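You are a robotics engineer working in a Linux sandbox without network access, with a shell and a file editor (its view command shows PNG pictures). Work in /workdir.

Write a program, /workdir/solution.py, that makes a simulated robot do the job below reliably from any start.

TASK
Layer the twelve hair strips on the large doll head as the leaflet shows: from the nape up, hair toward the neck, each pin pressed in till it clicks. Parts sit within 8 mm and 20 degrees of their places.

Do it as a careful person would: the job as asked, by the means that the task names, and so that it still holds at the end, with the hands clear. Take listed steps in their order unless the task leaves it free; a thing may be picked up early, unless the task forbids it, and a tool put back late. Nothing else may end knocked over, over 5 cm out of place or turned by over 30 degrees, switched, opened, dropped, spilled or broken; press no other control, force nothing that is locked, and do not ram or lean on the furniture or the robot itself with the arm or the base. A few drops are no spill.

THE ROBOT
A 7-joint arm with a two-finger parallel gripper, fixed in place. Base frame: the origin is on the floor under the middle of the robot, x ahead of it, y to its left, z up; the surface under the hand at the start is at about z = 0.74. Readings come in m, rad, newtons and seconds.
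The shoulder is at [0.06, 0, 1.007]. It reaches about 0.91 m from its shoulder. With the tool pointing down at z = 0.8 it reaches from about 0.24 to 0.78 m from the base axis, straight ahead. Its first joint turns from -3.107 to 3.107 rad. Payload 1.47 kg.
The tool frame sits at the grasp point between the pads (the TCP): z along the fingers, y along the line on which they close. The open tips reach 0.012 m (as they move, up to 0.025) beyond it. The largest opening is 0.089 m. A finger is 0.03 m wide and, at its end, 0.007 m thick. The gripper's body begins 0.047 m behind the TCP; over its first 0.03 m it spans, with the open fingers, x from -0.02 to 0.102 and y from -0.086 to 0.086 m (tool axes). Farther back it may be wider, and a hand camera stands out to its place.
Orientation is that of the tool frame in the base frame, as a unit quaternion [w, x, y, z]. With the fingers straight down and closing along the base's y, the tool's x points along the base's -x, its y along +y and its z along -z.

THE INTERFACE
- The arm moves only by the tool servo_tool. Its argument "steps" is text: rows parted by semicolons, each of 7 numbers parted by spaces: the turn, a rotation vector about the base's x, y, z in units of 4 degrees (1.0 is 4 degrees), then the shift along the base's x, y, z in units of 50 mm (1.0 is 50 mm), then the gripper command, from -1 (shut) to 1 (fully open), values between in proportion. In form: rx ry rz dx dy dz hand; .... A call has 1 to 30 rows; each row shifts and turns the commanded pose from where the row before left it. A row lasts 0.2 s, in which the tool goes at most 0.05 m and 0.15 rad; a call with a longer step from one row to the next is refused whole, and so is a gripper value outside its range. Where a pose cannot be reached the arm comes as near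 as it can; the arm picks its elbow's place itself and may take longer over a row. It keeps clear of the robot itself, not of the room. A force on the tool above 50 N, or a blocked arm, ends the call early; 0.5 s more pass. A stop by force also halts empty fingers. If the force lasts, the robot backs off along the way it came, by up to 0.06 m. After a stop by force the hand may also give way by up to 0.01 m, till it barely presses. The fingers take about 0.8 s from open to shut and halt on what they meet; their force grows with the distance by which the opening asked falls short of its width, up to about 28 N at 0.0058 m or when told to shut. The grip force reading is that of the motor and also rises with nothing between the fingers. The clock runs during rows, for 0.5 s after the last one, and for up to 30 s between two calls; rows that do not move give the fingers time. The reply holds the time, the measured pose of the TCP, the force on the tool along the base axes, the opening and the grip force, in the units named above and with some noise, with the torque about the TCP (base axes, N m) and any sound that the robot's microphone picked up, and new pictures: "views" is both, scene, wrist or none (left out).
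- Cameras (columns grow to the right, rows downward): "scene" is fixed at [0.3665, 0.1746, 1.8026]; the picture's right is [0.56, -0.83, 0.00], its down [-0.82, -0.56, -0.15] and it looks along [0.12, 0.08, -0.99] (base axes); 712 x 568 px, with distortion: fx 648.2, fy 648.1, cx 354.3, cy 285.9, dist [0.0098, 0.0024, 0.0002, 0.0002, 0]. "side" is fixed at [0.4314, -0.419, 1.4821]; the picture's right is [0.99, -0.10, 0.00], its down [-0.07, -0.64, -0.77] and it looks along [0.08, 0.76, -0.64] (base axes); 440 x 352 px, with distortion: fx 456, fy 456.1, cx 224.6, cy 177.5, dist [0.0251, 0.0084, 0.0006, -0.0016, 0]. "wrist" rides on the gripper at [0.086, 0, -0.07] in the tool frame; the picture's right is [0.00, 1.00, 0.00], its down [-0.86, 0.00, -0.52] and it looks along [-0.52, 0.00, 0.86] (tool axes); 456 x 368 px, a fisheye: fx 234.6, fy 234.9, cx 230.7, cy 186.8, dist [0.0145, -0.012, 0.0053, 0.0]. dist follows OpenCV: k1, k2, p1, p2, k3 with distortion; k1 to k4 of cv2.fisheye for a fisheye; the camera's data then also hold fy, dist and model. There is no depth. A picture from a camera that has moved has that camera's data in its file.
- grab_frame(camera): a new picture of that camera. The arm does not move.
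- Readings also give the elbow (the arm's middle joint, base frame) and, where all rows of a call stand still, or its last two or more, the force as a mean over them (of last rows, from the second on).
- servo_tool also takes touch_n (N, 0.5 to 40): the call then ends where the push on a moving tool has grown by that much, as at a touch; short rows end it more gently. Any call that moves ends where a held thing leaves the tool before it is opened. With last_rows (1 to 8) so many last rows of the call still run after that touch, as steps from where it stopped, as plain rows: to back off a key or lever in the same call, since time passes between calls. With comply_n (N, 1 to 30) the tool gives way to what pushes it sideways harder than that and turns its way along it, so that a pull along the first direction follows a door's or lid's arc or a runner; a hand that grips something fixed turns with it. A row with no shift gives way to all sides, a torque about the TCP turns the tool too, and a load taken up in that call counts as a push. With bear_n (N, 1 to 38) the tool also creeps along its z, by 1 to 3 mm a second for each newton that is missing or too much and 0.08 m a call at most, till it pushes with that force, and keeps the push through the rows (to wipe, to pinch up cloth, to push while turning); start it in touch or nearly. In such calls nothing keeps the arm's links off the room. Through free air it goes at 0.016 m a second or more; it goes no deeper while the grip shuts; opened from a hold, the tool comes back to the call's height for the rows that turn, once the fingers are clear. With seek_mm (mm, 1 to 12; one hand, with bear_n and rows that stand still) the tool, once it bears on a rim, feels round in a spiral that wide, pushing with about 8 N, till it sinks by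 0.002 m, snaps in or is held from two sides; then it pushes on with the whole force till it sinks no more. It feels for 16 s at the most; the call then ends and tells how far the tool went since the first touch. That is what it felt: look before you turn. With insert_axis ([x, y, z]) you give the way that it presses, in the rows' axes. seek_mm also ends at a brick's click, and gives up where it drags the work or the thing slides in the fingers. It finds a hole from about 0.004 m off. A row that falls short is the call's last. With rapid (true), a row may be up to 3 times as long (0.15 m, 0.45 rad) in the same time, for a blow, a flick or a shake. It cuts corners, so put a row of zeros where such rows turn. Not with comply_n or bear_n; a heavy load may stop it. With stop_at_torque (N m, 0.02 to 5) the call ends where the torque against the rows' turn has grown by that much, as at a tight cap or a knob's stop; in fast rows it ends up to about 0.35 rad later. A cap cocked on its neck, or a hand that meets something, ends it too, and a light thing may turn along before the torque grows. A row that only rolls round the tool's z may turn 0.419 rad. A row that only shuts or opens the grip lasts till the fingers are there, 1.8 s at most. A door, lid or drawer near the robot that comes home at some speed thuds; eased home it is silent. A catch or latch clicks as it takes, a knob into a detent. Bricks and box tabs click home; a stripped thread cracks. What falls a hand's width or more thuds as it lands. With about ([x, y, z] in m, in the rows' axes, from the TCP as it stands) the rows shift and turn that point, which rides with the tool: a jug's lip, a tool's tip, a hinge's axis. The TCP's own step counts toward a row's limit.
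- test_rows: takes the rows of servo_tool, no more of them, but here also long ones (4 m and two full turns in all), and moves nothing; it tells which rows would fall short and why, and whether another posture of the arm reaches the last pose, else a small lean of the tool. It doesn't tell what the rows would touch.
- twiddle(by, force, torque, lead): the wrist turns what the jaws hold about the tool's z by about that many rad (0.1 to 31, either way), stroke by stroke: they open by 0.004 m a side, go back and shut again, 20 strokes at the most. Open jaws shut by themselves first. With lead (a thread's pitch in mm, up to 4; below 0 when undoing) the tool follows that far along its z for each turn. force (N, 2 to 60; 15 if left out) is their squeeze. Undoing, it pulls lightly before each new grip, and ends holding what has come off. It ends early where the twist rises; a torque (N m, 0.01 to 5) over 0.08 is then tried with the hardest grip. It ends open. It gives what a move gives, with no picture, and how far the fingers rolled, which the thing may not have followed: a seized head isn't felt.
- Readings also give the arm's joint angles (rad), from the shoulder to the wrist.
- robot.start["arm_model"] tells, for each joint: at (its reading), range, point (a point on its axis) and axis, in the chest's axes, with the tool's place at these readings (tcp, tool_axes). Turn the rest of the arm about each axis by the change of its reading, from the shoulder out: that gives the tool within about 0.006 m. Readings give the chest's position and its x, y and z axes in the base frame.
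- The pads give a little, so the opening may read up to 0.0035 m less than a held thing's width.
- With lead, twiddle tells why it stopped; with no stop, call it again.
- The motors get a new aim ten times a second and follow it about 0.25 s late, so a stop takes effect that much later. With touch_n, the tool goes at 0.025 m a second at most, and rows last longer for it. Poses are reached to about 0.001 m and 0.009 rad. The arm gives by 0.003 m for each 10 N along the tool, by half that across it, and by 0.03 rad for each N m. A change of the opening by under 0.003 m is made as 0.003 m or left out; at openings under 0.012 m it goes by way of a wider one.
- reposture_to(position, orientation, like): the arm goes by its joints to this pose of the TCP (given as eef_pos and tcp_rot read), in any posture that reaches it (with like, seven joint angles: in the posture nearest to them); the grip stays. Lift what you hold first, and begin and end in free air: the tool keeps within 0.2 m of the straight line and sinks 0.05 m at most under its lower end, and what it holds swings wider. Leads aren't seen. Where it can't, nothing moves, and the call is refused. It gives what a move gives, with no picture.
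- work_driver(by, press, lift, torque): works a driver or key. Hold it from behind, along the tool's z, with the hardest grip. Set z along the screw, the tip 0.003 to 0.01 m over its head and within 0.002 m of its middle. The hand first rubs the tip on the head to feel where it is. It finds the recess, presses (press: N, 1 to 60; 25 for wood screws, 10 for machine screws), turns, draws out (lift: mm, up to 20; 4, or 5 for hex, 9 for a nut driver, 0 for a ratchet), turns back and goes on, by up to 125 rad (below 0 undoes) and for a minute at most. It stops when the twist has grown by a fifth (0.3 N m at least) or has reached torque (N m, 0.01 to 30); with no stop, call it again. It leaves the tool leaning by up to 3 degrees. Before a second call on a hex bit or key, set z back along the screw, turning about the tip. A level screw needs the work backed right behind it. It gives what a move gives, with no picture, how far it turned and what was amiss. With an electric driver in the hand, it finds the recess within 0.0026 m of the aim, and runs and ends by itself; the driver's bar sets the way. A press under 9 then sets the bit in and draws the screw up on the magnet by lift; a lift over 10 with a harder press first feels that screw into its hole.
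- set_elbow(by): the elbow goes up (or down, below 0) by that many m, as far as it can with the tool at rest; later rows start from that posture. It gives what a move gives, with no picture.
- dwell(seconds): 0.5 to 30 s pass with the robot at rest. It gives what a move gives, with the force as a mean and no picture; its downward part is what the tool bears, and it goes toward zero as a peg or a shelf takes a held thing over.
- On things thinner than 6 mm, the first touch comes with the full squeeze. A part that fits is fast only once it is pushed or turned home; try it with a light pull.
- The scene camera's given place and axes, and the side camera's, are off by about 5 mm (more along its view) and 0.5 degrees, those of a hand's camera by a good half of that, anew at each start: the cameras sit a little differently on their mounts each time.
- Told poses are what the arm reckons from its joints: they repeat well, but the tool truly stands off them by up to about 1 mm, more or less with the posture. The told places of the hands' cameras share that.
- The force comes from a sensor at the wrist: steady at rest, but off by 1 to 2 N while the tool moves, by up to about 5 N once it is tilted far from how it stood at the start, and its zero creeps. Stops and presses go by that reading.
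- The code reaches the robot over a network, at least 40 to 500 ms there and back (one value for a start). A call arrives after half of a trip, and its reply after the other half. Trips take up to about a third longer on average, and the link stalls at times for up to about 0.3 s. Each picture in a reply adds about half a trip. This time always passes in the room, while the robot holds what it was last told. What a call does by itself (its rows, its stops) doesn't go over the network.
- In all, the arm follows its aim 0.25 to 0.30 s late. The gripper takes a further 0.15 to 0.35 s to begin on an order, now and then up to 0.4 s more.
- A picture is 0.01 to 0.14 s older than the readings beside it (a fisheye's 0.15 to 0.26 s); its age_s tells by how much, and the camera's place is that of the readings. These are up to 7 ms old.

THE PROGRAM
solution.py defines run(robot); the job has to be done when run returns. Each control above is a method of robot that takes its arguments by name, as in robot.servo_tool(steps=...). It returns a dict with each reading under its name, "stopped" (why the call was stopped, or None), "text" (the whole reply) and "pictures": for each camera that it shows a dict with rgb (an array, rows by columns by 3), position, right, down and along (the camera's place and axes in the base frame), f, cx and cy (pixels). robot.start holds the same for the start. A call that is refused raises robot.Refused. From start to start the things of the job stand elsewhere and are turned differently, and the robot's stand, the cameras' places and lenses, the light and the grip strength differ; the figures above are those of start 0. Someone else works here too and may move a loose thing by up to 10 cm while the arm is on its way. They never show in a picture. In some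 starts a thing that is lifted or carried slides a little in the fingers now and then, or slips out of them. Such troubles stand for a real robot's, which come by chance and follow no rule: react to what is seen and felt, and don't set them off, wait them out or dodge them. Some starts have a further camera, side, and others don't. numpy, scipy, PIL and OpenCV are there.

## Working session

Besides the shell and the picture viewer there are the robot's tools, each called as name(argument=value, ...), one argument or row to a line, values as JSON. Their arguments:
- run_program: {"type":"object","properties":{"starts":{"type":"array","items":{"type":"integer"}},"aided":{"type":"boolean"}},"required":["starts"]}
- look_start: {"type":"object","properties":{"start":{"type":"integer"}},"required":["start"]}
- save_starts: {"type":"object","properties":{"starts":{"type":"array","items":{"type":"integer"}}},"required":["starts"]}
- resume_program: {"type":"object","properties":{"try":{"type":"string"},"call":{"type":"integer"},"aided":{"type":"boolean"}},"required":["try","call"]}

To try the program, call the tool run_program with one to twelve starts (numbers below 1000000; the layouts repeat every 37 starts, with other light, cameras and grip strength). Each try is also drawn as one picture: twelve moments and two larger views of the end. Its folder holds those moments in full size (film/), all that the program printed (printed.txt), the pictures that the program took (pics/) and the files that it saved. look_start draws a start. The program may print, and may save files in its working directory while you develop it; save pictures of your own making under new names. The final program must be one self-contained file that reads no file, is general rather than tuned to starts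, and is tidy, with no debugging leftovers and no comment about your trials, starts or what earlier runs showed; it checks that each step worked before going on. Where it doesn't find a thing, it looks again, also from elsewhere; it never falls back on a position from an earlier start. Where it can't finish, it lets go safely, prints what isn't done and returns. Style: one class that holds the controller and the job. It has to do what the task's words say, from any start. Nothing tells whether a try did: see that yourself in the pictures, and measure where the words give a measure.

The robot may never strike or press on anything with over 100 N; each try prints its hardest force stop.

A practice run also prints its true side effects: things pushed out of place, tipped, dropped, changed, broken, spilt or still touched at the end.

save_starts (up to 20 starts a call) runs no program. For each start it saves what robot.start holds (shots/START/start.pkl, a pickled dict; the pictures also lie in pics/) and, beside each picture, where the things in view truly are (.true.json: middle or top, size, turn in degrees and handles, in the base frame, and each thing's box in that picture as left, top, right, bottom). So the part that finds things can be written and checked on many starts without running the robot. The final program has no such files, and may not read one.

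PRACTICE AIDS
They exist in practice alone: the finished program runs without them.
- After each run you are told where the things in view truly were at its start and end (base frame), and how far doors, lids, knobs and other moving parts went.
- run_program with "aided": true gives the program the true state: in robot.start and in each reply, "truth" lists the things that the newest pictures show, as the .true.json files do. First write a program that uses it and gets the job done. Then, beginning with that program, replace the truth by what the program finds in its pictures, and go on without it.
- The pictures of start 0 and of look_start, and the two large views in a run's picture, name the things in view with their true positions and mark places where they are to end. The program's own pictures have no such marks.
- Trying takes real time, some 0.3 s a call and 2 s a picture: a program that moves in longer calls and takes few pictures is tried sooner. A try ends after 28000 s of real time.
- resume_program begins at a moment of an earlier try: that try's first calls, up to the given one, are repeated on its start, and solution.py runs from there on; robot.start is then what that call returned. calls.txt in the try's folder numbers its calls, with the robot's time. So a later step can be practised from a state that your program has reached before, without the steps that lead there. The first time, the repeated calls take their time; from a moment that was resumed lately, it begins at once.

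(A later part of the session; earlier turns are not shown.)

```bash
cd /workdir; cat src/a_head.py src/b_strip.py src/c_arm.py
```

```text
"""Pins twelve hair strips into a doll head, row by row from the nape up.

Frames (4 x 4 matrices, metres):
  station  on the table under the middle of the head, x from the neck to the crown, z up
  strip    where the pin leaves the bound end, y along the hair, z against the pin
  tool     as the robot gives it, with the hand camera on its +x side
"""
import time
from functools import cache
from itertools import islice, permutations, product
from types import SimpleNamespace

import cv2
import numpy as np
from scipy.optimize import least_squares
from scipy.spatial import cKDTree
from scipy.spatial.transform import Rotation

MM = 0.001
TABLE_Z = 0.74
FULL_OPENING = 0.0888
CAMERA_AT = np.array([0.086, 0.0, -0.07])
CAMERA_LEAN = 31.1

HEAD_RADIUS = 65 * MM
HEAD_CENTRE = np.array([0, 0, 86]) * MM
CROWN_AXIS = np.array([np.cos(np.radians(18)), 0, np.sin(np.radians(18))])
ROW_ANGLES = (100, 82, 64, 46)
HOLE_PITCH = 30.75 * MM
RACK_HOLES = np.array([[-75 + 56 * k, y, 14] for y in (-125, 125) for k in range(6)]) * MM

# The fixture as boxes (x, y and z ranges in mm), each mirrored in y.
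FIXTURE_BOXES = np.array([
    [[-103, 233], [109, 177], [-20, 14]],        # rack
    [[-95, 225], [142.5, 147.5], [-20, 21]],     # its rib
    [[-114, 45], [-44, 44], [-20, 10]],          # foot of the stand
    [[-111, -90], [-20, 20], [-20, 73]],         # its post
]) * MM
FIXTURE_BALLS = np.array([
    [0, 0, 86, 65],                              # head
    [-6, 55, 83, 19],                            # ear
    [-60, 0, 66, 26],                            # neck
    [-75, 0, 62, 27],
    [0, 0, 0, 44],                               # cradle
]) * MM
# What belongs to the neighbouring jobs stays outside these bounds.
NEIGHBOUR_BOXES = np.array([
    [[-110, 230], [247, 295], [-20, 17]],
    [[-40, 15], [-360, -310], [-20, 40]],
    [[-40, 140], [-620, -400], [-20, 115]],
]) * MM
LEAFLET_FOOT, LEAFLET_LEAN, LEAFLET_HEIGHT, WALL_X = 237 * MM, np.radians(28), 0.275, 0.43
TABLE_FRONT, TABLE_SEAM = -157 * MM, -224 * MM


def pose(rotation=None, position=(0, 0, 0)):
    """Homogeneous matrices from (stacks of) rotations and positions."""
    rotation = np.eye(3) if rotation is None else np.asarray(rotation, float)
    position = np.asarray(position, float)
    out = np.zeros(np.broadcast_shapes(rotation.shape[:-2], position.shape[:-1]) + (4, 4))
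    out[..., :3, :3], out[..., :3, 3], out[..., 3, 3] = rotation, position, 1
    return out


def shift(x=0.0, y=0.0, z=0.0):
    return pose(None, np.stack(np.broadcast_arrays(x, y, z), -1))


def turn(axis, degrees):
    vector = np.radians(np.asarray(degrees, float))[..., None] * np.eye(3)["xyz".index(axis)]
    return pose(Rotation.from_rotvec(vector).as_matrix())


def twist(x):
    """A shift x[:3] and a rotation vector x[3:6] as one pose."""
    return pose(Rotation.from_rotvec(x[3:6]).as_matrix(), x[:3])


def inverse(frame):
    back = np.swapaxes(frame[..., :3, :3], -1, -2)
    return pose(back, -(back @ frame[..., :3, 3:])[..., 0])


def apply(frame, points):
    return points @ np.swapaxes(frame[..., :3, :3], -1, -2) + frame[..., None, :3, 3]


def unit(v):
    return v / (np.linalg.norm(v, axis=-1, keepdims=True) + 1e-12)


def angle_between(a, b):
    """Degrees between the orientations of two (stacks of) poses."""
    trace = (a[..., :3, :3] * b[..., :3, :3]).sum((-1, -2))
    return np.degrees(np.arccos(np.clip((trace - 1) / 2, -1, 1)))


def straight_line(a, b, count):
    """Poses from a to b, both included."""
    t = np.linspace(0, 1, count)[:, None]
    vector = Rotation.from_matrix(b[:3, :3] @ a[:3, :3].T).as_rotvec()
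    return pose(Rotation.from_rotvec(t * vector).as_matrix() @ a[:3, :3], a[:3, 3] + t * (b[:3, 3] - a[:3, 3]))


def hand_down(yaw, pitch=0.0, roll=0.0):
    """Fingers down, the camera on the side given by yaw; a positive pitch raises the camera."""
    return turn("z", yaw) @ turn("x", 180) @ turn("y", pitch) @ turn("x", roll)


def box_distance(points, box):
    out = np.abs(points - box.mean(1)) - (box[:, 1] - box[:, 0]) / 2
    return np.sqrt((np.maximum(out, 0) ** 2).sum(-1)) + np.minimum(out.max(-1), 0)


def seats():
    """Where the strips belong in the station frame, nape row first."""
    back = np.array([-CROWN_AXIS[2], 0, CROWN_AXIS[0]])
    out = []
    for polar, side in product(np.radians(ROW_ANGLES), (-1, 0, 1)):
        around = side * HOLE_PITCH / (HEAD_RADIUS * np.sin(polar))
        normal = np.cos(polar) * CROWN_AXIS + np.sin(polar) * (np.cos(around) * back + [0, np.sin(around), 0])
        hair = unit(normal * (normal @ CROWN_AXIS) - CROWN_AXIS)
        out.append(pose(np.c_[np.cross(hair, normal), hair, normal], HEAD_CENTRE + HEAD_RADIUS * normal))
    return np.array(out)


def fingertip(opening):
    """How far the fingertips reach beyond the tool's origin."""
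    return np.sqrt((55 * MM) ** 2 - (opening / 2 - 9 * MM) ** 2) - 30 * MM


def hand_model():
    """Balls that cover the hand: x, y, z and radius in the tool frame, and the share of a finger's travel each makes."""
    fingers = [[x, 0.01 + outer * (7 + 0.42 * back), -back, 0, 1] for outer in (0, 1)
               for back, xs in ((0, (-15, -9, -3, 3, 9, 15)), (6, (-15, 15)), (14, (-15, 0, 15)), (25, (-15, 15)),
                                (38, (-15, 0, 15))) for x in xs]
    links = [[x, y, z, radius, share] for x in (-6, 6) for y, z, radius, share in ((29, -61, 17, 1), (35, -76, 16, 0.5))]
    links += [[0, 14, -47, 17, 1]]
    body = [[0, 10, -66, 22, 0], [0, 30, -66, 22, 0], [0, 23, -96, 31, 0], [0, 10, -125, 39, 0]]
    body += [[x, y, -90, 20, 0] for x in (-20, 20) for y in (12, 34)]
    body += [[x, y, -50, 4, 0] for x in (-17, 17) for y in (10, 28, 43)]
    body += [[-46, 12, z, 11, 0] for z in (-89, -108, -127)]
    camera = [[90, 0, -77, 24, 0], [70, 0, -105, 12, 0], [50, 0, -122, 12, 0]]
    wrist = [[-36, 0, -108, 20, 0], [-36, 0, -132, 20, 0], [0, 0, -96, 31, 0], [0, 0, -160, 40, 0],
             [0, 0, -190, 44, 0], [0, 0, -225, 50, 0], [0, 0, -255, 50, 0]]
    half = np.array(fingers + links + body)
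    return np.vstack([half, half * [1, -1, 1, 1, 1], camera, wrist]) * [MM, MM, MM, MM, 1]


def hand_points(opening):
    """The centres of the hand's balls at this opening, or at each of several."""
    opening = np.asarray(opening, float)[..., None]
    x, y, z, _, share = HAND.T
    return np.stack(np.broadcast_arrays(x, y + np.sign(y) * share * opening / 2, z + share * fingertip(opening)), -1)


def make_view(picture, correction=None):
    """A picture with its camera; the correction is applied in the camera's own axes."""
    u, _, vt = np.linalg.svd(np.c_[picture["right"], picture["down"], picture["along"]])
    told = pose(u @ vt, picture["position"])
    return SimpleNamespace(
        rgb=np.asarray(picture["rgb"]), told=told, frame=told if correction is None else told @ correction,
        focal=np.array([picture["f"], picture.get("fy", picture["f"])]),
        centre=np.array([picture["cx"], picture["cy"]]),
        dist=np.asarray(picture.get("dist", np.zeros(5)), float), fisheye=picture.get("model") == "fisheye")


def radial(view, t):
    """The lens's stretch at the angle (fisheye) or slope t."""
    k = view.dist[:4] if view.fisheye else view.dist[[0, 1, 4]]
    return np.polyval(np.r_[k[::-1], 1], t * t)


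def project(view, points):
    local = (points - view.frame[:3, 3]) @ view.frame[:3, :3]
    r = np.hypot(local[..., 0], local[..., 1]) + 1e-12
    t = np.arctan2(r, local[..., 2]) if view.fisheye else r / np.maximum(local[..., 2], 1e-3)
    return local[..., :2] * (t * radial(view, t) / r)[..., None] * view.focal + view.centre


def rays(view, pixels):
    m = (np.asarray(pixels, float) - view.centre) / view.focal
    r = t = np.hypot(m[..., 0], m[..., 1]) + 1e-12
    for _ in range(4):
        t = r / radial(view, t)
    t = t if view.fisheye else np.arctan(t)
    return np.concatenate([m * (np.sin(t) / r)[..., None], np.cos(t)[..., None]], -1) @ view.frame[:3, :3].T


def on_level(view, pixels, z):
    """Where the rays through these pixels meet the height z."""
    d = rays(view, pixels)
    return view.frame[:3, 3] + d * ((z - view.frame[2, 3]) / np.minimum(d[..., 2], -1e-3))[..., None]


def sample(image, pixels):
    """Bilinear samples of a one-channel image."""
    x = np.clip(pixels[..., 0], 0, image.shape[1] - 1.001)
    y = np.clip(pixels[..., 1], 0, image.shape[0] - 1.001)
    i, j = y.astype(int), x.astype(int)
    x, y = x - j, y - i
    return ((image[i, j] * (1 - x) + image[i, j + 1] * x) * (1 - y)
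            + (image[i + 1, j] * (1 - x) + image[i + 1, j + 1] * x) * y)


def dark_dots(view, size):
    """Sub-pixel centres of dark dots about `size` pixels across, and the map of their contrast."""
    grey = view.rgb.astype(np.float32).mean(2)
    reach = 2 * int(round(1.3 * size)) + 1
    ground = cv2.morphologyEx(cv2.GaussianBlur(grey, (0, 0), 0.8), cv2.MORPH_CLOSE,
                              cv2.getStructuringElement(cv2.MORPH_ELLIPSE, (reach, reach)))
    fine = cv2.GaussianBlur(grey, (0, 0), max(0.9, size / 4.5))
    contrast = (ground - fine) / (ground + 30)
    peaks = (fine == cv2.erode(fine, np.ones((5, 5)))) & (contrast > 0.18)
    y, x = np.nonzero(peaks[1:-1, 1:-1])
    y, x = y + 1, x + 1
    dx = (fine[y, x - 1] - fine[y, x + 1]) / (2 * (fine[y, x - 1] + fine[y, x + 1]) - 4 * fine[y, x] + 1e-6)
    dy = (fine[y - 1, x] - fine[y + 1, x]) / (2 * (fine[y - 1, x] + fine[y + 1, x]) - 4 * fine[y, x] + 1e-6)
    return np.c_[x + dx, y + dy], contrast


SEATS, HAND = seats(), hand_model()
TIP_CORNERS = np.flatnonzero((np.abs(HAND[:, 0]) == 15 * MM) & (HAND[:, 2] == 0))
CAMERA = pose(None, CAMERA_AT) @ turn("y", -CAMERA_LEAN) @ turn("z", 90)
# Balls that cover the forearm: from the wrist's middle, y along the sixth joint's axis and z along the fifth's.
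FOREARM = np.array([[0, -48, 0, 54], [0, 14, 0, 54], [0, -55, -50, 45], [0, -45, -95, 45], [0, -15, -135, 52],
                    [0, 0, -180, 54], [0, 0, -225, 58], [0, 0, -270, 70], [0, 0, -330, 90]]) * MM
FREE_AIR = 0.04
# Changes of the shoulder and the elbow that raise the hand.
RAISES = np.array([[0, -shoulder, 0, elbow, 0, 0, 0] for shoulder, elbow in
                   ((0.1, 0), (0.2, -0.2), (0.25, 0.12), (0.45, 0), (0.5, 0.35), (0.8, 0.4))])
# Pictures of the station: the point looked at (mm), the distance, and the hand's yaw and pitch.
SURVEY = (((0, 0, 80), 0.22, 0, 52), ((-40, 170, 10), 0.22, 70, 10), ((150, 150, 10), 0.24, 30, 20),
          ((30, 0, 50), 0.26, 85, 10), ((20, 0, 80), 0.2, 0, 5), ((30, 0, 50), 0.26, -85, 10),
          ((150, -160, 10), 0.24, -30, 20), ((-40, -180, 10), 0.22, -70, 10), ((-115, -70, 10), 0.22, -45, 15),
          ((-115, 70, 10), 0.22, 45, 15))
HEAD_VIEWS = (((0, 0, 140), 0.16, 60, 15), ((0, 0, 140), 0.16, 0, 20), ((0, 0, 140), 0.16, -60, 15))
STRIP_MIDDLE = np.array([[0, 19.5, 0]]) * MM
STRIP_CENTRE = np.array([[0, 14, 5]]) * MM
PIN_TIP = np.array([0, 0, -10.3]) * MM
SEAT_HEIGHT = 2.2 * MM
LYING = shift(z=9.8 * MM) @ turn("x", -18)
ON_ITS_BACK = shift(z=9 * MM) @ turn("y", 180) @ turn("x", -7.5)
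# The hair as it feels, in mm: y, height of its middle, half width, half thickness.
SHELL = np.array([[5, 6.6, 9.4, 1.4], [10, 7.8, 11, 1.3], [16, 9.3, 12.6, 1.3], [21, 9.2, 13.1, 1.3], [27, 7.8, 13.3, 1.2],
                  [33, 6.1, 13.6, 1.1], [38, 5, 13.9, 0.9], [42.3, 4.2, 14, 0.7]])
BOUND_END = np.array([PIN_TIP / MM, [0, 0, -5], *product((-9, 0, 9), (-3.5, 3.5), (0, 8))]) * MM
STRIP_BODY = np.vstack([BOUND_END, np.array([[width * i, y, z + half * j] for y, z, width, half in SHELL
                                             for i, j in product((-1, 0, 1), (-1, 1))]) * MM])
STRIP_RIM = STRIP_BODY[[0, 2, 4, 10, 12, 20, 24, 32, 36, 44, 48, 56, 58, 60]]
STRIP_BOXES = np.array([[[-2, 2], [-2, 2], [-10, 0]], [[-9, 9], [-3.5, 5], [0, 8]], [[-11, 11], [5, 12], [5, 9.5]],
                        [[-13, 13], [12, 28], [6.5, 10.7]], [[-14, 14], [28, 42.5], [3.4, 8.8]]]) * MM
GRASP = [("name", "U7"), ("tool", float, (4, 4)), ("width", float), ("cost", float), ("skew", float)]
HOVER, RELEASE, POISED = 28 * MM, 12 * MM, 12 * MM
# Ways to lay a strip down: whether on its back, and the least and the greatest pitch of the hand.
PUTS = ((False, -0.75, 1.38), (False, -0.68, 1.29), (False, -0.6, 1.2), (False, -0.54, 1.08), (False, -0.48, 0.9),
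        (False, -0.3, 0.4), (True, -0.3, 0.4))
RED, GOOD_FIT = 0.19, 50
NEARBY = 0.06
PATIENCE = 20
PATCH, PATCH_PIXEL = 180, 0.5 * MM
# The hair as it looks, in mm: y, height of its middle, half width, half thickness.
HAIR = np.array([[5, 5.3, 11.3, 2.7], [10, 7.1, 14.3, 2.1], [16, 8.3, 16.7, 2.1], [24, 7.8, 17.6, 2.5],
                 [32, 4.9, 19, 2.6], [41.5, 1, 19, 3.2]])


def middle(strip):
    return apply(strip, STRIP_MIDDLE)[..., 0, :]


def strip_balls(rows, columns):
    """Balls (x, y, z, radius, weight) that make up the red part of a strip: its bound end and its hair."""
    across = np.linspace(-1, 1, columns)
    ring = [(t, i, j) for t in across for i in (-1, 1) for j in (-1, 1)]
    ring += [(t, i, j) for t in (-1, 1) for i, j in ((0, 1), (0, -1), (1, 0), (-1, 0))]
    balls = [[7.05 * t, 1.9 * i, 4.4 + 2.4 * j, 2, 2] for t, i, j in ring]
    for y in np.linspace(HAIR[0, 0], HAIR[-1, 0], rows):
        z, width, radius = (np.interp(y, HAIR[:, 0], column) for column in HAIR.T[1:])
        balls += [[(width - radius) * t, y, z - 0.65 * t * t, radius, 1 if y < 35 else 0.4] for t in across]
    return np.array(balls) * [MM, MM, MM, MM, 1]


def redness(view):
    red, green, blue = np.moveaxis(view.rgb.astype(np.float32), 2, 0)
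    return (red - 1.5 * green + 0.5 * blue) / (red + green + 12)


def patch_cells(spots):
    """Row and column in a patch of places given in metres from its middle."""
    cells = np.clip(np.round(spots / PATCH_PIXEL + (PATCH - 1) / 2), 0, PATCH - 1).astype(int)
    return cells[..., 1], cells[..., 0]


def outline_misses(patch, points, balls, stride):
    """How far balls stick out of the red, and how far its edge lies off the balls.

    Gives the misses, their weights, the ball of each and the direction in which moving it adds to the miss."""
    local = (points - patch.eye) @ patch.axes.T
    scale = patch.reach / local[..., 2]
    spots, radii = local[..., :2] * scale[..., None], balls[:, 3] * scale
    outward = patch.slope[patch_cells(spots)]
    excess = sample(patch.distance, spots / PATCH_PIXEL + (PATCH - 1) / 2) + radii
    seen = patch.cover[patch_cells(spots + outward * radii[..., None])] > local[..., 2] - balls[:, 3]
    edge = patch.edge[::stride]
    offsets = (spots[:, None, :, 0] - edge[:, None, 0]), (spots[:, None, :, 1] - edge[:, None, 1])
    gaps = np.sqrt(offsets[0] ** 2 + offsets[1] ** 2) - radii[:, None]
    nearest, each = gaps.argmin(2), np.arange(len(points))[:, None]
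    ball = np.hstack([np.broadcast_to(np.arange(len(balls)), excess.shape), nearest])
    flat = np.hstack([outward, unit(spots[each, nearest] - edge)])
    depth = -((flat * spots[each, ball]).sum(-1) + radii[each, ball]) / patch.reach
< truncated lines 311-465 >
...ed, self.futile = [], 0
        self.held = None
        self.chance = np.random.default_rng(0)

    # ---------------------------------------------------------------- kinematics

    def forward(self, joints):
        """Tool poses, and a point and the axis of each joint, for rows of joint angles."""
        frame, points, axes = np.tile(np.eye(4), (len(joints), 1, 1)), [], []
        for k, (point, axis) in enumerate(zip(self.model_points, self.model_axes)):
            points.append(frame[:, :3, :3] @ point + frame[:, :3, 3])
            axes.append(frame[:, :3, :3] @ axis)
            angle = (joints[:, k] - self.model_joints[k])[:, None, None]
            cross = np.cross(np.eye(3), axis)
            spin = np.eye(3) + np.sin(angle) * cross + (1 - np.cos(angle)) * (cross @ cross)
            frame = frame @ pose(spin, point - spin @ point)
        return frame @ self.model_tool, np.stack(points, 1), np.stack(axes, 1)

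    def solve(self, tools, seed=None):
        """Joint angles for tool poses, the elbow upright unless seeded, and which of them are usable."""
        if seed is None:
            away = tools[:, :3, 3] - 0.2 * tools[:, :3, 2] - self.model_points[0]
            bearing = np.arctan2(away[:, 1], away[:, 0])
            yaw = np.arctan2(tools[:, 1, 0] + tools[:, 0, 1], tools[:, 0, 0] - tools[:, 1, 1])
            joints = np.tile([0, 0.3, 0, 1.7, 0, 1.1, 0], (len(tools), 1))
            joints[:, 0], joints[:, 6] = bearing, (bearing - yaw + np.pi) % (2 * np.pi) - np.pi
        else:
            joints = np.broadcast_to(seed, (len(tools), 7)).copy()
        low, high = self.limits[:, 0] + 0.04, self.limits[:, 1] - 0.04
        for step in range(26):
            at, points, axes = self.forward(joints)
            error = np.c_[tools[:, :3, 3] - at[:, :3, 3],
                          0.3 * Rotation.from_matrix(tools[:, :3, :3] @ np.swapaxes(at[:, :3, :3], 1, 2)).as_rotvec()]
            columns = np.concatenate([np.cross(axes, at[:, None, :3, 3] - points), 0.3 * axes], 2)
            wish = np.zeros_like(joints)
            if seed is None and step < 20:
                wish[:, 2], wish[:, 4] = -0.4 * joints[:, 2], -0.1 * joints[:, 4]
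                wish[:, 6] = np.clip(joints[:, 6], -2.8, 2.8) - joints[:, 6]
            rest = error - (wish[:, None] @ columns)[:, 0]
            gram = np.swapaxes(columns, 1, 2) @ columns + 2e-4 * np.eye(6)
            change = wish + (columns @ np.linalg.solve(gram, rest[..., None]))[..., 0]
            change *= np.minimum(1, 0.35 / (np.abs(change).max(1, keepdims=True) + 1e-9))
            joints = np.clip(joints + change, low, high)
        usable = np.linalg.norm(error, axis=1) < 0.5 * MM
        if seed is None:
            usable &= (joints[:, 3] > 0.42) & (np.abs(joints[:, 2]) < 1.7) & (self.self_clearance(joints) > 0)
        return joints, usable

    def self_clearance(self, joints):
        """Room between the hand and the robot's own column, upper arm and forearm."""
        tools, points, _ = self.forward(joints)
        probes = apply(tools, np.array([[0.09, 0, -0.077], [0, 0, -0.03], [0, 0, -0.11], [0, 0, -0.2]]))
        radii = np.array([0.03, 0.06, 0.055, 0.05])
        shoulder, elbow, wrist = points[:, 0], points[:, 3], points[:, 5]
        room = []
        for a, b, radius, count in ((shoulder - [0, 0, 0.4], shoulder, 0.09, 4), (shoulder, elbow, 0.08, 4),
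                                    (elbow, wrist, 0.06, 2)):
            along, offset = (b - a)[:, None], probes[:, :count] - a[:, None]
            t = np.clip((offset * along).sum(-1) / (along ** 2).sum(-1), 0, 1)[..., None]
            room.append((np.linalg.norm(offset - t * along, axis=-1) - radius - radii[:count]).min(1))
        return np.min(room, 0)

    # ---------------------------------------------------------------- clearance

    def fixture_distance(self, points, table=True):
        """Distance from points to the table, the head on its stand and the racks."""
        p = (points - self.station[:3, 3]) @ self.station[:3, :3]
        p[..., 1] = np.abs(p[..., 1])
        distance = p[..., 2] + (0 if table else 1)
        for box in FIXTURE_BOXES:
            np.minimum(distance, box_distance(p, box), out=distance)
        for ball in FIXTURE_BALLS:
            np.minimum(distance, np.sqrt(((p - ball[:3]) ** 2).sum(-1)) - ball[3], out=distance)
        return distance

    def room_distance(self, points, table=True):
        """Distance from points to the fixture, the leaflets, the wall and the neighbours' things."""
        p = (points - self.station[:3, 3]) @ self.station[:3, :3]
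        leaflet = (LEAFLET_FOOT - p[..., 0]) * np.cos(LEAFLET_LEAN) + p[..., 2] * np.sin(LEAFLET_LEAN)
        distance = np.minimum(np.maximum(leaflet, p[..., 2] - LEAFLET_HEIGHT), WALL_X - p[..., 0])
        for box in NEIGHBOUR_BOXES:
            np.minimum(distance, box_distance(p, box), out=distance)
        return np.minimum(distance, self.fixture_distance(points, table))

    @staticmethod
    def strips_distance(points, strips):
        """Distance from points to the nearest of these strip poses; it is exact up to 45 mm."""
        distance = np.full(points.shape[:-1], 1.0)
        for strip in strips:
            near = ((points - apply(strip, STRIP_MIDDLE)) ** 2).sum(-1) < 0.075 ** 2
            local = apply(inverse(strip), points[near])
            distance[near] = np.min([distance[near]] + [box_distance(local, box) for box in STRIP_BOXES], 0)
        return distance

    def hand_clearance(self, tools, opening, strips=()):
        """For each tool pose the room round the fingers and the room round the rest of the hand."""
        points = apply(tools, hand_points(opening))
        room = np.minimum(self.room_distance(points), self.strips_distance(points, strips)) - HAND[:, 3]
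        return room[:, HAND[:, 3] == 0].min(1), room[:, HAND[:, 3] > 0].min(1)

    def arm_clearance(self, joints):
        """For each posture the room round the wrist and the forearm."""
        _, points, axes = self.forward(joints)
        wrist = pose(np.stack([np.cross(axes[:, 5], axes[:, 4]), axes[:, 5], axes[:, 4]], -1), points[:, 5])
        balls = apply(wrist, FOREARM[:, :3])
        head = np.linalg.norm(balls - apply(self.station, HEAD_CENTRE[None]), axis=-1) - HEAD_RADIUS - self.hair_margin()
        return (np.minimum(self.room_distance(balls), head) - FOREARM[:, 3]).min(1)

    def travel_clearance(self, tools, opening=None):
        """The least room round the hand and what it holds, for each tool pose."""
        if self.station is None:
            return tools[:, 2, 3] - TABLE_Z - 0.25
        room = np.minimum(*self.hand_clearance(tools, opening or max(self.opening, self.width), self.other_strips()))
        if self.held is not None:
            points = apply(tools @ self.held, STRIP_BODY)
            room = np.minimum(room, self.room_distance(points).min(1))
            room = np.minimum(room, self.strips_distance(points, self.other_strips()).min(1))
        return room

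    def other_strips(self, but=None):
        return [s.frame for s in self.loose if s is not but] + [self.station @ SEATS[k] for k in self.seated]

    # ---------------------------------------------------------------- motion

    def note(self, reply):
        w, x, y, z = reply["tcp_rot"]
        self.tool = pose(Rotation.from_quat([x, y, z, w]).as_matrix(), reply["eef_pos"])
        self.joints = np.array(reply["joint angles"])
        self.width, self.stopped = reply["grip_width"], reply.get("stopped")
        self.force = np.array(reply.get("mean force") or reply["wrist_force"])
        heard = "".join(line for line in reply["text"].splitlines() if line.startswith("heard"))
        self.clicked, self.popped = self.clicked or "snap" in heard, self.popped or "pop" in heard

    def send(self, poses, **options):
        """Sends poses, the first being the present aim, as rows."""
        grip = np.clip(2 * self.opening / FULL_OPENING - 1, -1, 1)
        spins = Rotation.from_matrix(poses[1:, :3, :3] @ np.swapaxes(poses[:-1, :3, :3], 1, 2)).as_rotvec(degrees=True)
        rows = np.c_[spins / 4, np.diff(poses[:, :3, 3], axis=0) / 0.05, np.full(len(spins), grip)]
        self.note(self.robot.servo_tool(steps="; ".join(" ".join(f"{v:.5f}" for v in row) for row in rows), **options))
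        self.aim = poses[-1]
        if self.stopped:
            passed = np.concatenate([straight_line(a, b, 21) for a, b in zip(poses[:-1], poses[1:])])
            miss = np.linalg.norm(passed[:, :3, 3] - self.tool[:3, 3], axis=1) + MM * angle_between(passed, self.tool)
            self.aim = passed[miss.argmin()]

    def move(self, *targets, step=0.03, rest=0, **options):
        """Goes straight through the targets; True if nothing stopped it."""
        poses = [self.aim]
        for target in targets:
            rows = max(np.linalg.norm(target[:3, 3] - poses[-1][:3, 3]) / step, angle_between(target, poses[-1]) / 7)
            poses += list(straight_line(poses[-1], target, max(1, int(np.ceil(rows - 1e-6))) + 1)[1:])
        poses = np.array(poses + [poses[-1]] * rest)
        for first in range(0, len(poses) - 1, 30):
            self.send(poses[first:first + 31], **options)
            if self.stopped:
                return False
        return True

    def set_opening(self, opening):
        self.opening = opening
        self.move(self.aim)

    def settle(self):
        """In free air, makes up for what the commanded pose has drifted from the aim in stops."""
        target = self.aim
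        for _ in range(2):
            if np.linalg.norm(self.tool[:3, 3] - target[:3, 3]) > 0.6 * MM or angle_between(self.tool, target) > 0.6:
                self.aim = self.tool
                self.move(target, rest=1)

    def arrived(self, target):
        return np.linalg.norm(self.tool[:3, 3] - target[:3, 3]) < 3 * MM and angle_between(self.tool, target) < 1.5

    def way_out(self, tool, joints, opening=None):
        """A pose in free air, and its posture, that a straight move joins to this one; None if there is none."""
        room = self.travel_clearance(tool[None], opening)[0]
        if room >= FREE_AIR or self.station is None:
            return tool, joints
        inward = (self.model_points[0] - tool[:3, 3]) * [1, 1, 0]
        off_head = (tool[:3, 3] - self.station[:3, 3]) * [1, 1, 0]
        ways = unit(np.array([[0, 0, 1], -tool[:3, 2], unit(inward) + [0, 0, 1], unit(inward) + [0, 0, 0.4],
                              unit(off_head) + [0, 0, 1], unit(off_head) + [0, 0, 0.3]]))
        lengths = np.arange(1, 16) * 0.01
        tools = (pose(None, ways[:, None] * lengths[:, None]) @ tool).reshape(-1, 4, 4)
        rooms = self.travel_clearance(tools, opening).reshape(len(ways), -1)
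        postures, usable = self.solve(tools, joints)
        open_way = np.cumprod(usable.reshape(rooms.shape) & (rooms > min(room, 0.01) - 0.5 * MM), axis=1) > 0
        merit = np.where(open_way, np.minimum(rooms, FREE_AIR) - 0.02 * lengths, -1).ravel()
        best = merit.argmax()
        return (tools[best], postures[best]) if merit[best] > 0.6 * FREE_AIR else None

    def posture_clearance(self, joints):
        room = np.minimum(self.travel_clearance(self.forward(joints)[0]), self.self_clearance(joints) + FREE_AIR)
        return room if self.station is None else np.minimum(room, self.arm_clearance(joints) + 0.5 * FREE_AIR)

    def swing_is_clear(self, a, b):
        room = self.posture_clearance(np.linspace(a, b, 3 + int(np.abs(b - a).max() / 0.05)))
        return room.min() >= min(0.6 * FREE_AIR, room[0] - MM, room[-1] - MM)

    def route(self, a, b):
        """Postures through which the arm swings clear from a to b; None if none is found."""
        if self.swing_is_clear(a, b):
            return [b]
        stops = (np.array([a, (a + b) / 2, b])[:, None] + RAISES).reshape(-1, 7)
        stops = np.clip(stops, self.limits[:, 0] + 0.1, self.limits[:, 1] - 0.1)
        stops = np.vstack([a, b, stops[self.posture_clearance(stops) > FREE_AIR]])
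        between = range(2, len(stops))
        paths = [[0, k, 1] for k in between] + [[0, *pair, 1] for pair in permutations(between, 2)]
        is_clear = cache(lambda i, j: self.swing_is_clear(stops[i], stops[j]))
        for path in sorted(paths, key=lambda path: len(path) + np.abs(np.diff(stops[path], axis=0)).sum()):
            if all(map(is_clear, path[:-1], path[1:])):
                return stops[path[1:]]
        return None

    def swing(self, joints, target=None):
        """Goes by the joints to a posture, whose tool pose is the target."""
        target = self.forward(joints[None])[0][0] if target is None else target
        x, y, z, w = Rotation.from_matrix(target[:3, :3]).as_quat().tolist()
        try:
            self.note(self.robot.reposture_to(position=target[:3, 3].tolist(), orientation=[w, x, y, z],
                                              like=joints.tolist()))
            self.aim = self.tool if self.stopped else target
        except self.robot.Refused:
            path = np.linspace(self.joints, joints, 2 + int(np.abs(joints - self.joints).max() / 0.3))
            self.move(*self.forward(path)[0][1:-1], target)
        if not self.stopped and np.linalg.norm((self.tool - target)[:3, 3]) < 0.03 and angle_between(self.tool, target) < 8:
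            self.settle()
        if self.stopped or not self.arrived(target):
            self.aim = self.tool
            return False
        return True

    def go(self, target):
        """Brings the tool to the target by way of free air; True if it got there."""
        (posture,), (usable,) = self.solve(target[None])
        if not usable:
            return False
        if np.linalg.norm(self.tool[:3, 3] - self.aim[:3, 3]) > MM or angle_between(self.tool, self.aim) > 0.8:
            self.aim = self.tool
        if self.station is not None and np.abs(posture - self.joints).max() < 0.6:
            line = straight_line(self.aim, target, 20)
            room, arm = self.travel_clearance(line), self.arm_clearance(self.solve(line, self.joints)[0])
            if room.min() >= min(0.012, room[0], room[-1]) - 0.5 * MM and arm.min() >= min(0.03, arm[0] - MM) and (
                    arm[-1] > min(0.05, self.arm_clearance(posture[None])[0] - 2 * MM)):
                return self.move(target, rest=1) and self.arrived(target)
        leave = self.way_out(self.aim, self.joints)
        if leave and leave[0] is not self.aim:
            self.move(leave[0])
        enter, posture = self.way_out(target, posture) or (target, posture)
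        for _ in range(4):
            stops = self.route(self.joints, posture)
            if stops is None or not self.swing(stops[0], enter if len(stops) == 1 else None):
                break
            if len(stops) == 1:
                return enter is target or (self.move(target, rest=1) and self.arrived(target))
        return False
```

```bash
cd /workdir; sed -n 85,219p src/b_strip.py; sed -n 1,30p src/c_arm.py
```

```text
    flat = np.hstack([outward, unit(spots[each, nearest] - edge)])
    depth = -((flat * spots[each, ball]).sum(-1) + radii[each, ball]) / patch.reach
    weights = np.hstack([seen * 150 / len(balls), np.full(nearest.shape, float(stride))]) * balls[ball, 4]
    return np.hstack([excess, gaps.min(2)]), weights, ball, np.dstack([flat, depth]) @ patch.axes


def pad_cover(points, offsets, depths, margin):
    """How many of the points (tool axes) a pad covers, for each sideways offset and each depth of its tip."""
    across = np.clip((15 * MM - np.abs(points[:, None, :, 0] - offsets[:, None])) / margin, 0, 1)
    along = np.clip((depths - points[:, :, 2:]) / margin, 0, 1)
    return across @ along


def grasp_kinds():
    """Ways to take a strip: name, hand, the places (mm) for one pad and the other, the share of them
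    that a pad has to cover, what to keep off, and reluctance."""
    edge = np.array([[np.interp(y, SHELL[:, 0], SHELL[:, 2]), y, np.interp(y, SHELL[:, 0], SHELL[:, 1]) - 0.7]
                     for y in range(12, 42, 3)])
    side = np.array(list(product([9], (-3, -1, 1), (2, 3.5, 5.5, 7))))
    front, tips = (np.array(list(product(range(-8, 9, 2), [y], zs))) for y, zs in ((-3.5, (1, 7)), (42.5, (3.7, 4.7))))
    face = np.array(list(product((-9, -3, 3, 9), (11, 18, 26, 35), [0])))
    none, mirror = np.zeros((0, 3)), [-1, 1, 1]
    return (("end", hand_down(-90), side, side * mirror, 0.35, STRIP_BODY[len(BOUND_END):] / MM - [0, 1.2, 0], 0),
            ("hair", hand_down(-90), edge, edge * mirror, 0.35, none, 0.5),
            ("length", hand_down(0), front, tips, 0.2, none, 0.5),
            ("faces", turn("x", -6) @ hand_down(0, 0, 90), face + [0, 0, 5], face + [0, 0, 10], 0.35, BOUND_END / MM, 1.2))


def grasp_table():
    """Grasps of a strip as a record array; `tool` is the tool's pose in the strip frame."""
    offsets, depths = np.arange(-30, 31) * MM, np.arange(-15, 22, 0.5) * MM
    skews = np.array([(0, 0)] + [(a * i, a * j) for a in (-28, -14, 14, 28) for i, j in ((1, 0), (0, 1))]
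                     + [(-7, 0), (7, 0)])
    angles, skews = map(np.array, zip(*product(np.arange(-180, 180, 7.5), skews)))
    rows, halves = [], turn("z", [0, 180])
    for name, hand, one, other, least, avoid, reluctance in grasp_kinds():
        frames = (pose(None, np.mean([one, other], (0, 1)) * MM) @ hand @ turn("y", angles)
                  @ turn("x", skews[:, 0]) @ turn("z", skews[:, 1]))
        one, other, avoid, body = (apply(inverse(frames), p) for p in (one * MM, other * MM, avoid * MM, STRIP_BODY))
        cover = np.minimum(*(pad_cover(p, offsets, depths - 1.5 * MM, 2 * MM) for p in (one, other))) / one.shape[1]
        usable = (cover >= least) & (pad_cover(avoid, offsets, depths, 0.1 * MM) == 0)
        for k in np.nonzero(usable.any((1, 2)))[0]:
            merits = (np.where(usable[k], cover[k] - shallow * depths - aside * offsets[:, None] - offsets[:, None] ** 2, -99)
                      for shallow, aside in ((20, 0), (130, 0), (900, 0), (60, 150), (60, -150), (300, 120), (300, -120)))
            for i, j in sorted({np.unravel_index(merit.argmax(), merit.shape) for merit in merits}):
                under = (np.abs(body[k, :, 0] - offsets[i]) < 17 * MM) & (body[k, :, 2] < depths[j] + 2 * MM)
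                spread = np.r_[body[k, under, 1], one[k, :, 1].mean(), other[k, :, 1].mean()]
                width, skew = np.ptp(spread), np.abs(skews[k]).sum()
                tool = frames[k] @ shift(offsets[i], spread.min() + width / 2, depths[j] - fingertip(width))
                cost = reluctance + 3 * (1 - cover[k, i, j]) + skew / 10
                rows += [(name, tool @ half, width, cost, skew) for half in halves]
    grasps = np.rec.array(rows + pin_grasps(), dtype=GRASP)
    grasps.cost += np.min([laying(grasps.tool, grasps.width, *put).poor for put in PUTS], 0)
    return grasps


def pin_grasps():
    """Grasps by the pin, with a corner of the pads at its root, for a strip that lies on its back."""
    rows = []
    for yaw, lean in product(range(0, 360, 15), (*range(-51, -20, 3), -15, 0, 15, 30, 45, 55, 62, 68)):
        side, inset = 1 if lean < 0 else -1, np.interp(abs(lean), (0, 15, 35), (15, 5, 1.5)) * MM
        tool = (shift(z=-1.5 * MM) @ turn("y", 180) @ turn("z", yaw) @ shift(x=side * inset) @ hand_down(0, lean)
                @ shift(-side * 15 * MM, 0, -fingertip(4 * MM)))
        rows.append(("pin", tool, 4 * MM, 0.0, 0))
    return rows


def laying(tools, widths, on_back, lowest_pitch, highest_pitch):
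    """How to lay a strip down from each of these grasps: level, or as nearly so as the hand can lean.

    Gives the tool poses over a level frame on the table, the openings that let go and how poor each way is.
    A strip that is let go on its edge or on the tips of its hair topples, with luck onto its pin."""
    lying = (ON_ITS_BACK if on_back else turn("x", -9)) @ tools
    up = lying[:, 2, :3]
    pitch = np.clip(np.arctan2(up[:, 0], -up[:, 2]), lowest_pitch, highest_pitch)
    roll = np.clip(np.arcsin(np.clip(-up[:, 1], -1, 1)), -0.45, 0.45)
    best = np.c_[np.sin(pitch) * np.cos(roll), -np.sin(roll), -np.cos(pitch) * np.cos(roll)]
    short = np.arccos(np.clip((up * best).sum(1), -1, 1))
    lying = lying @ pose(Rotation.from_rotvec(unit(np.cross(best, up)) * short[:, None]).as_matrix())
    strips = lying @ inverse(tools)
    sideways, hair_up = unit(strips[:, 2, :2]).T
    hair_down, hair_up = np.minimum(hair_up, 0) ** 2, np.maximum(hair_up, 0) ** 2
    openings = np.maximum(widths + RELEASE, 40 * MM * (short > 0.6) * (not on_back))
    lowest = apply(strips, STRIP_BODY)[..., 2].min(1)
    hand = apply(lying, hand_points(openings))[..., 2] - HAND[:, 3] - np.where(HAND[:, 3] > 0, 7 * MM, 3.5 * MM)
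    fall = np.maximum(lowest - hand.min(1), 0.7 * MM)
    safe_tilt = 70 * hair_down + 40 * hair_up + (80 - 0.9 * fall / MM) * sideways ** 2
    risk = np.clip((np.degrees(np.arccos(strips[:, 2, 2])) - safe_tilt) / 15, 0, 1)
    poor = fall / (10 * MM) + (short > 0.2) * (2 + (3 + sideways ** 2) * short + 4 * hair_up) + (10.5 if on_back else 9 * risk)
    tips = apply(strips, np.array([[0, 42, 4]]) * MM)[:, 0]
    return SimpleNamespace(tools=shift(-tips[:, 0], 41 * MM - tips[:, 1], fall - lowest) @ lying, openings=openings,
                           poor=poor, on_back=on_back)


def turning_grasp():
    """The best grasp of a strip that lies on its back on a clear table."""
    points = apply(ON_ITS_BACK @ CARRYING.tool, hand_points(CARRYING.width + 10 * MM))
    clear = (points[..., 2] - HAND[:, 3] > np.where(HAND[:, 3] > 0, 8 * MM, 3 * MM)).all(1)
    return CARRYING[[np.where(clear, CARRYING.cost, np.inf).argmin()]]


def pinning_grasps():
    """Grasps across the bound end, the camera in front of it, with which the pin can be pressed home."""
    rows = []
    for lean, corner in product(range(-14, 50, 7), (1.3, 2.8)):
        height = np.interp(lean, (-14, 14), (4.5, 7.3))
        depth = (height - corner + lean / 40) * MM / np.cos(np.radians(lean))
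        tool = shift(0, 3.2 * MM, height * MM) @ hand_down(-90, lean) @ shift(15 * MM, 0, depth - fingertip(18 * MM))
        rows.append(("pinning", tool, 18 * MM, (lean / 20) ** 2 + (corner - 1.3) / 2, 0))
    return np.rec.array(rows, dtype=GRASP)


def finger_travel(tools, ways, points, margin=0.0):
    """How far the shut fingers of each tool pose go along its way till they meet each point; infinite if they miss it."""
    faces = unit(np.array([[1, 0, 0], [-1, 0, 0], [0, 1, 0.42], [0, -1, 0.42], [0, 0, 1], [0, 0, -1]]))
    corners = np.array([[15, 7.5, -1.2], [-15, -7.5, -1.2], [0, 0, -45]]) * MM + [0, 0, fingertip(0)]
    outside = apply(inverse(tools), points) @ faces.T - (corners @ faces.T).max(0) - margin
    speeds = ways[:, None] @ tools[:, :3, :3] @ faces.T + 1e-9
    enter = np.where(speeds > 0, outside / speeds, -np.inf).max(-1)
    leave = np.where(speeds < 0, outside / speeds, np.inf).min(-1)
    return np.where(enter < leave, enter, np.inf)


def give_way(frames, contacts, steps):
    """Where lying strips slide and turn to as a point of each is made to take a level step."""
    arms = (contacts - apply(frames, STRIP_CENTRE)[:, 0]) * [1, 1, 0]
    angles = np.cross(arms, steps)[:, 2] / ((17 * MM) ** 2 + (arms ** 2).sum(1))
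    return pose(None, contacts + steps) @ turn("z", np.degrees(angles)) @ pose(None, -contacts) @ frames


FINGERTIPS = np.array(list(product((-15, -5, 5, 15), (-7.5, 7.5), [fingertip(0) / MM]))) * MM
PUSH_LEANS = np.array([lean for lean in product((-28, -14, 0, 14, 28, 42), range(-42, 43, 14)) if np.hypot(*lean) < 45])
COARSE_BALLS, FINE_BALLS = strip_balls(7, 5), strip_balls(17, 9)
PINNING, CARRYING = pinning_grasps(), grasp_table()
TURNING = turning_grasp()


class DollHairJob:
    """Drives the arm and does the job."""

    def __init__(self, robot):
        self.robot = robot
        start = robot.start
        model, chest = start["arm_model"], pose(np.transpose(start["chest axes"]), start["chest position"])
        u, _, vt = np.linalg.svd(np.transpose(model["tool_axes"]))
        self.model_joints, self.limits = np.array(model["at"]), np.array(model["range"])
        self.model_points = apply(chest, np.array(model["point"]))
        self.model_axes = unit(np.array(model["axis"]) @ chest[:3, :3].T)
        self.model_tool = chest @ pose(u @ vt, model["tcp"])
        self.clicked = self.popped = False
        self.note(start)
        self.aim = self.tool
        self.opening = self.width
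        self.camera_fix = np.eye(4)
        self.station = self.places = None
        self.loose, self.mishaps = [], []
        self.seated, self.futile = [], 0
        self.held = None
        self.chance = np.random.default_rng(0)

    # ---------------------------------------------------------------- kinematics

    def forward(self, joints):
        """Tool poses, and a point and the axis of each joint, for rows of joint angles."""
        frame, points, axes = np.tile(np.eye(4), (len(joints), 1, 1)), [], []
```

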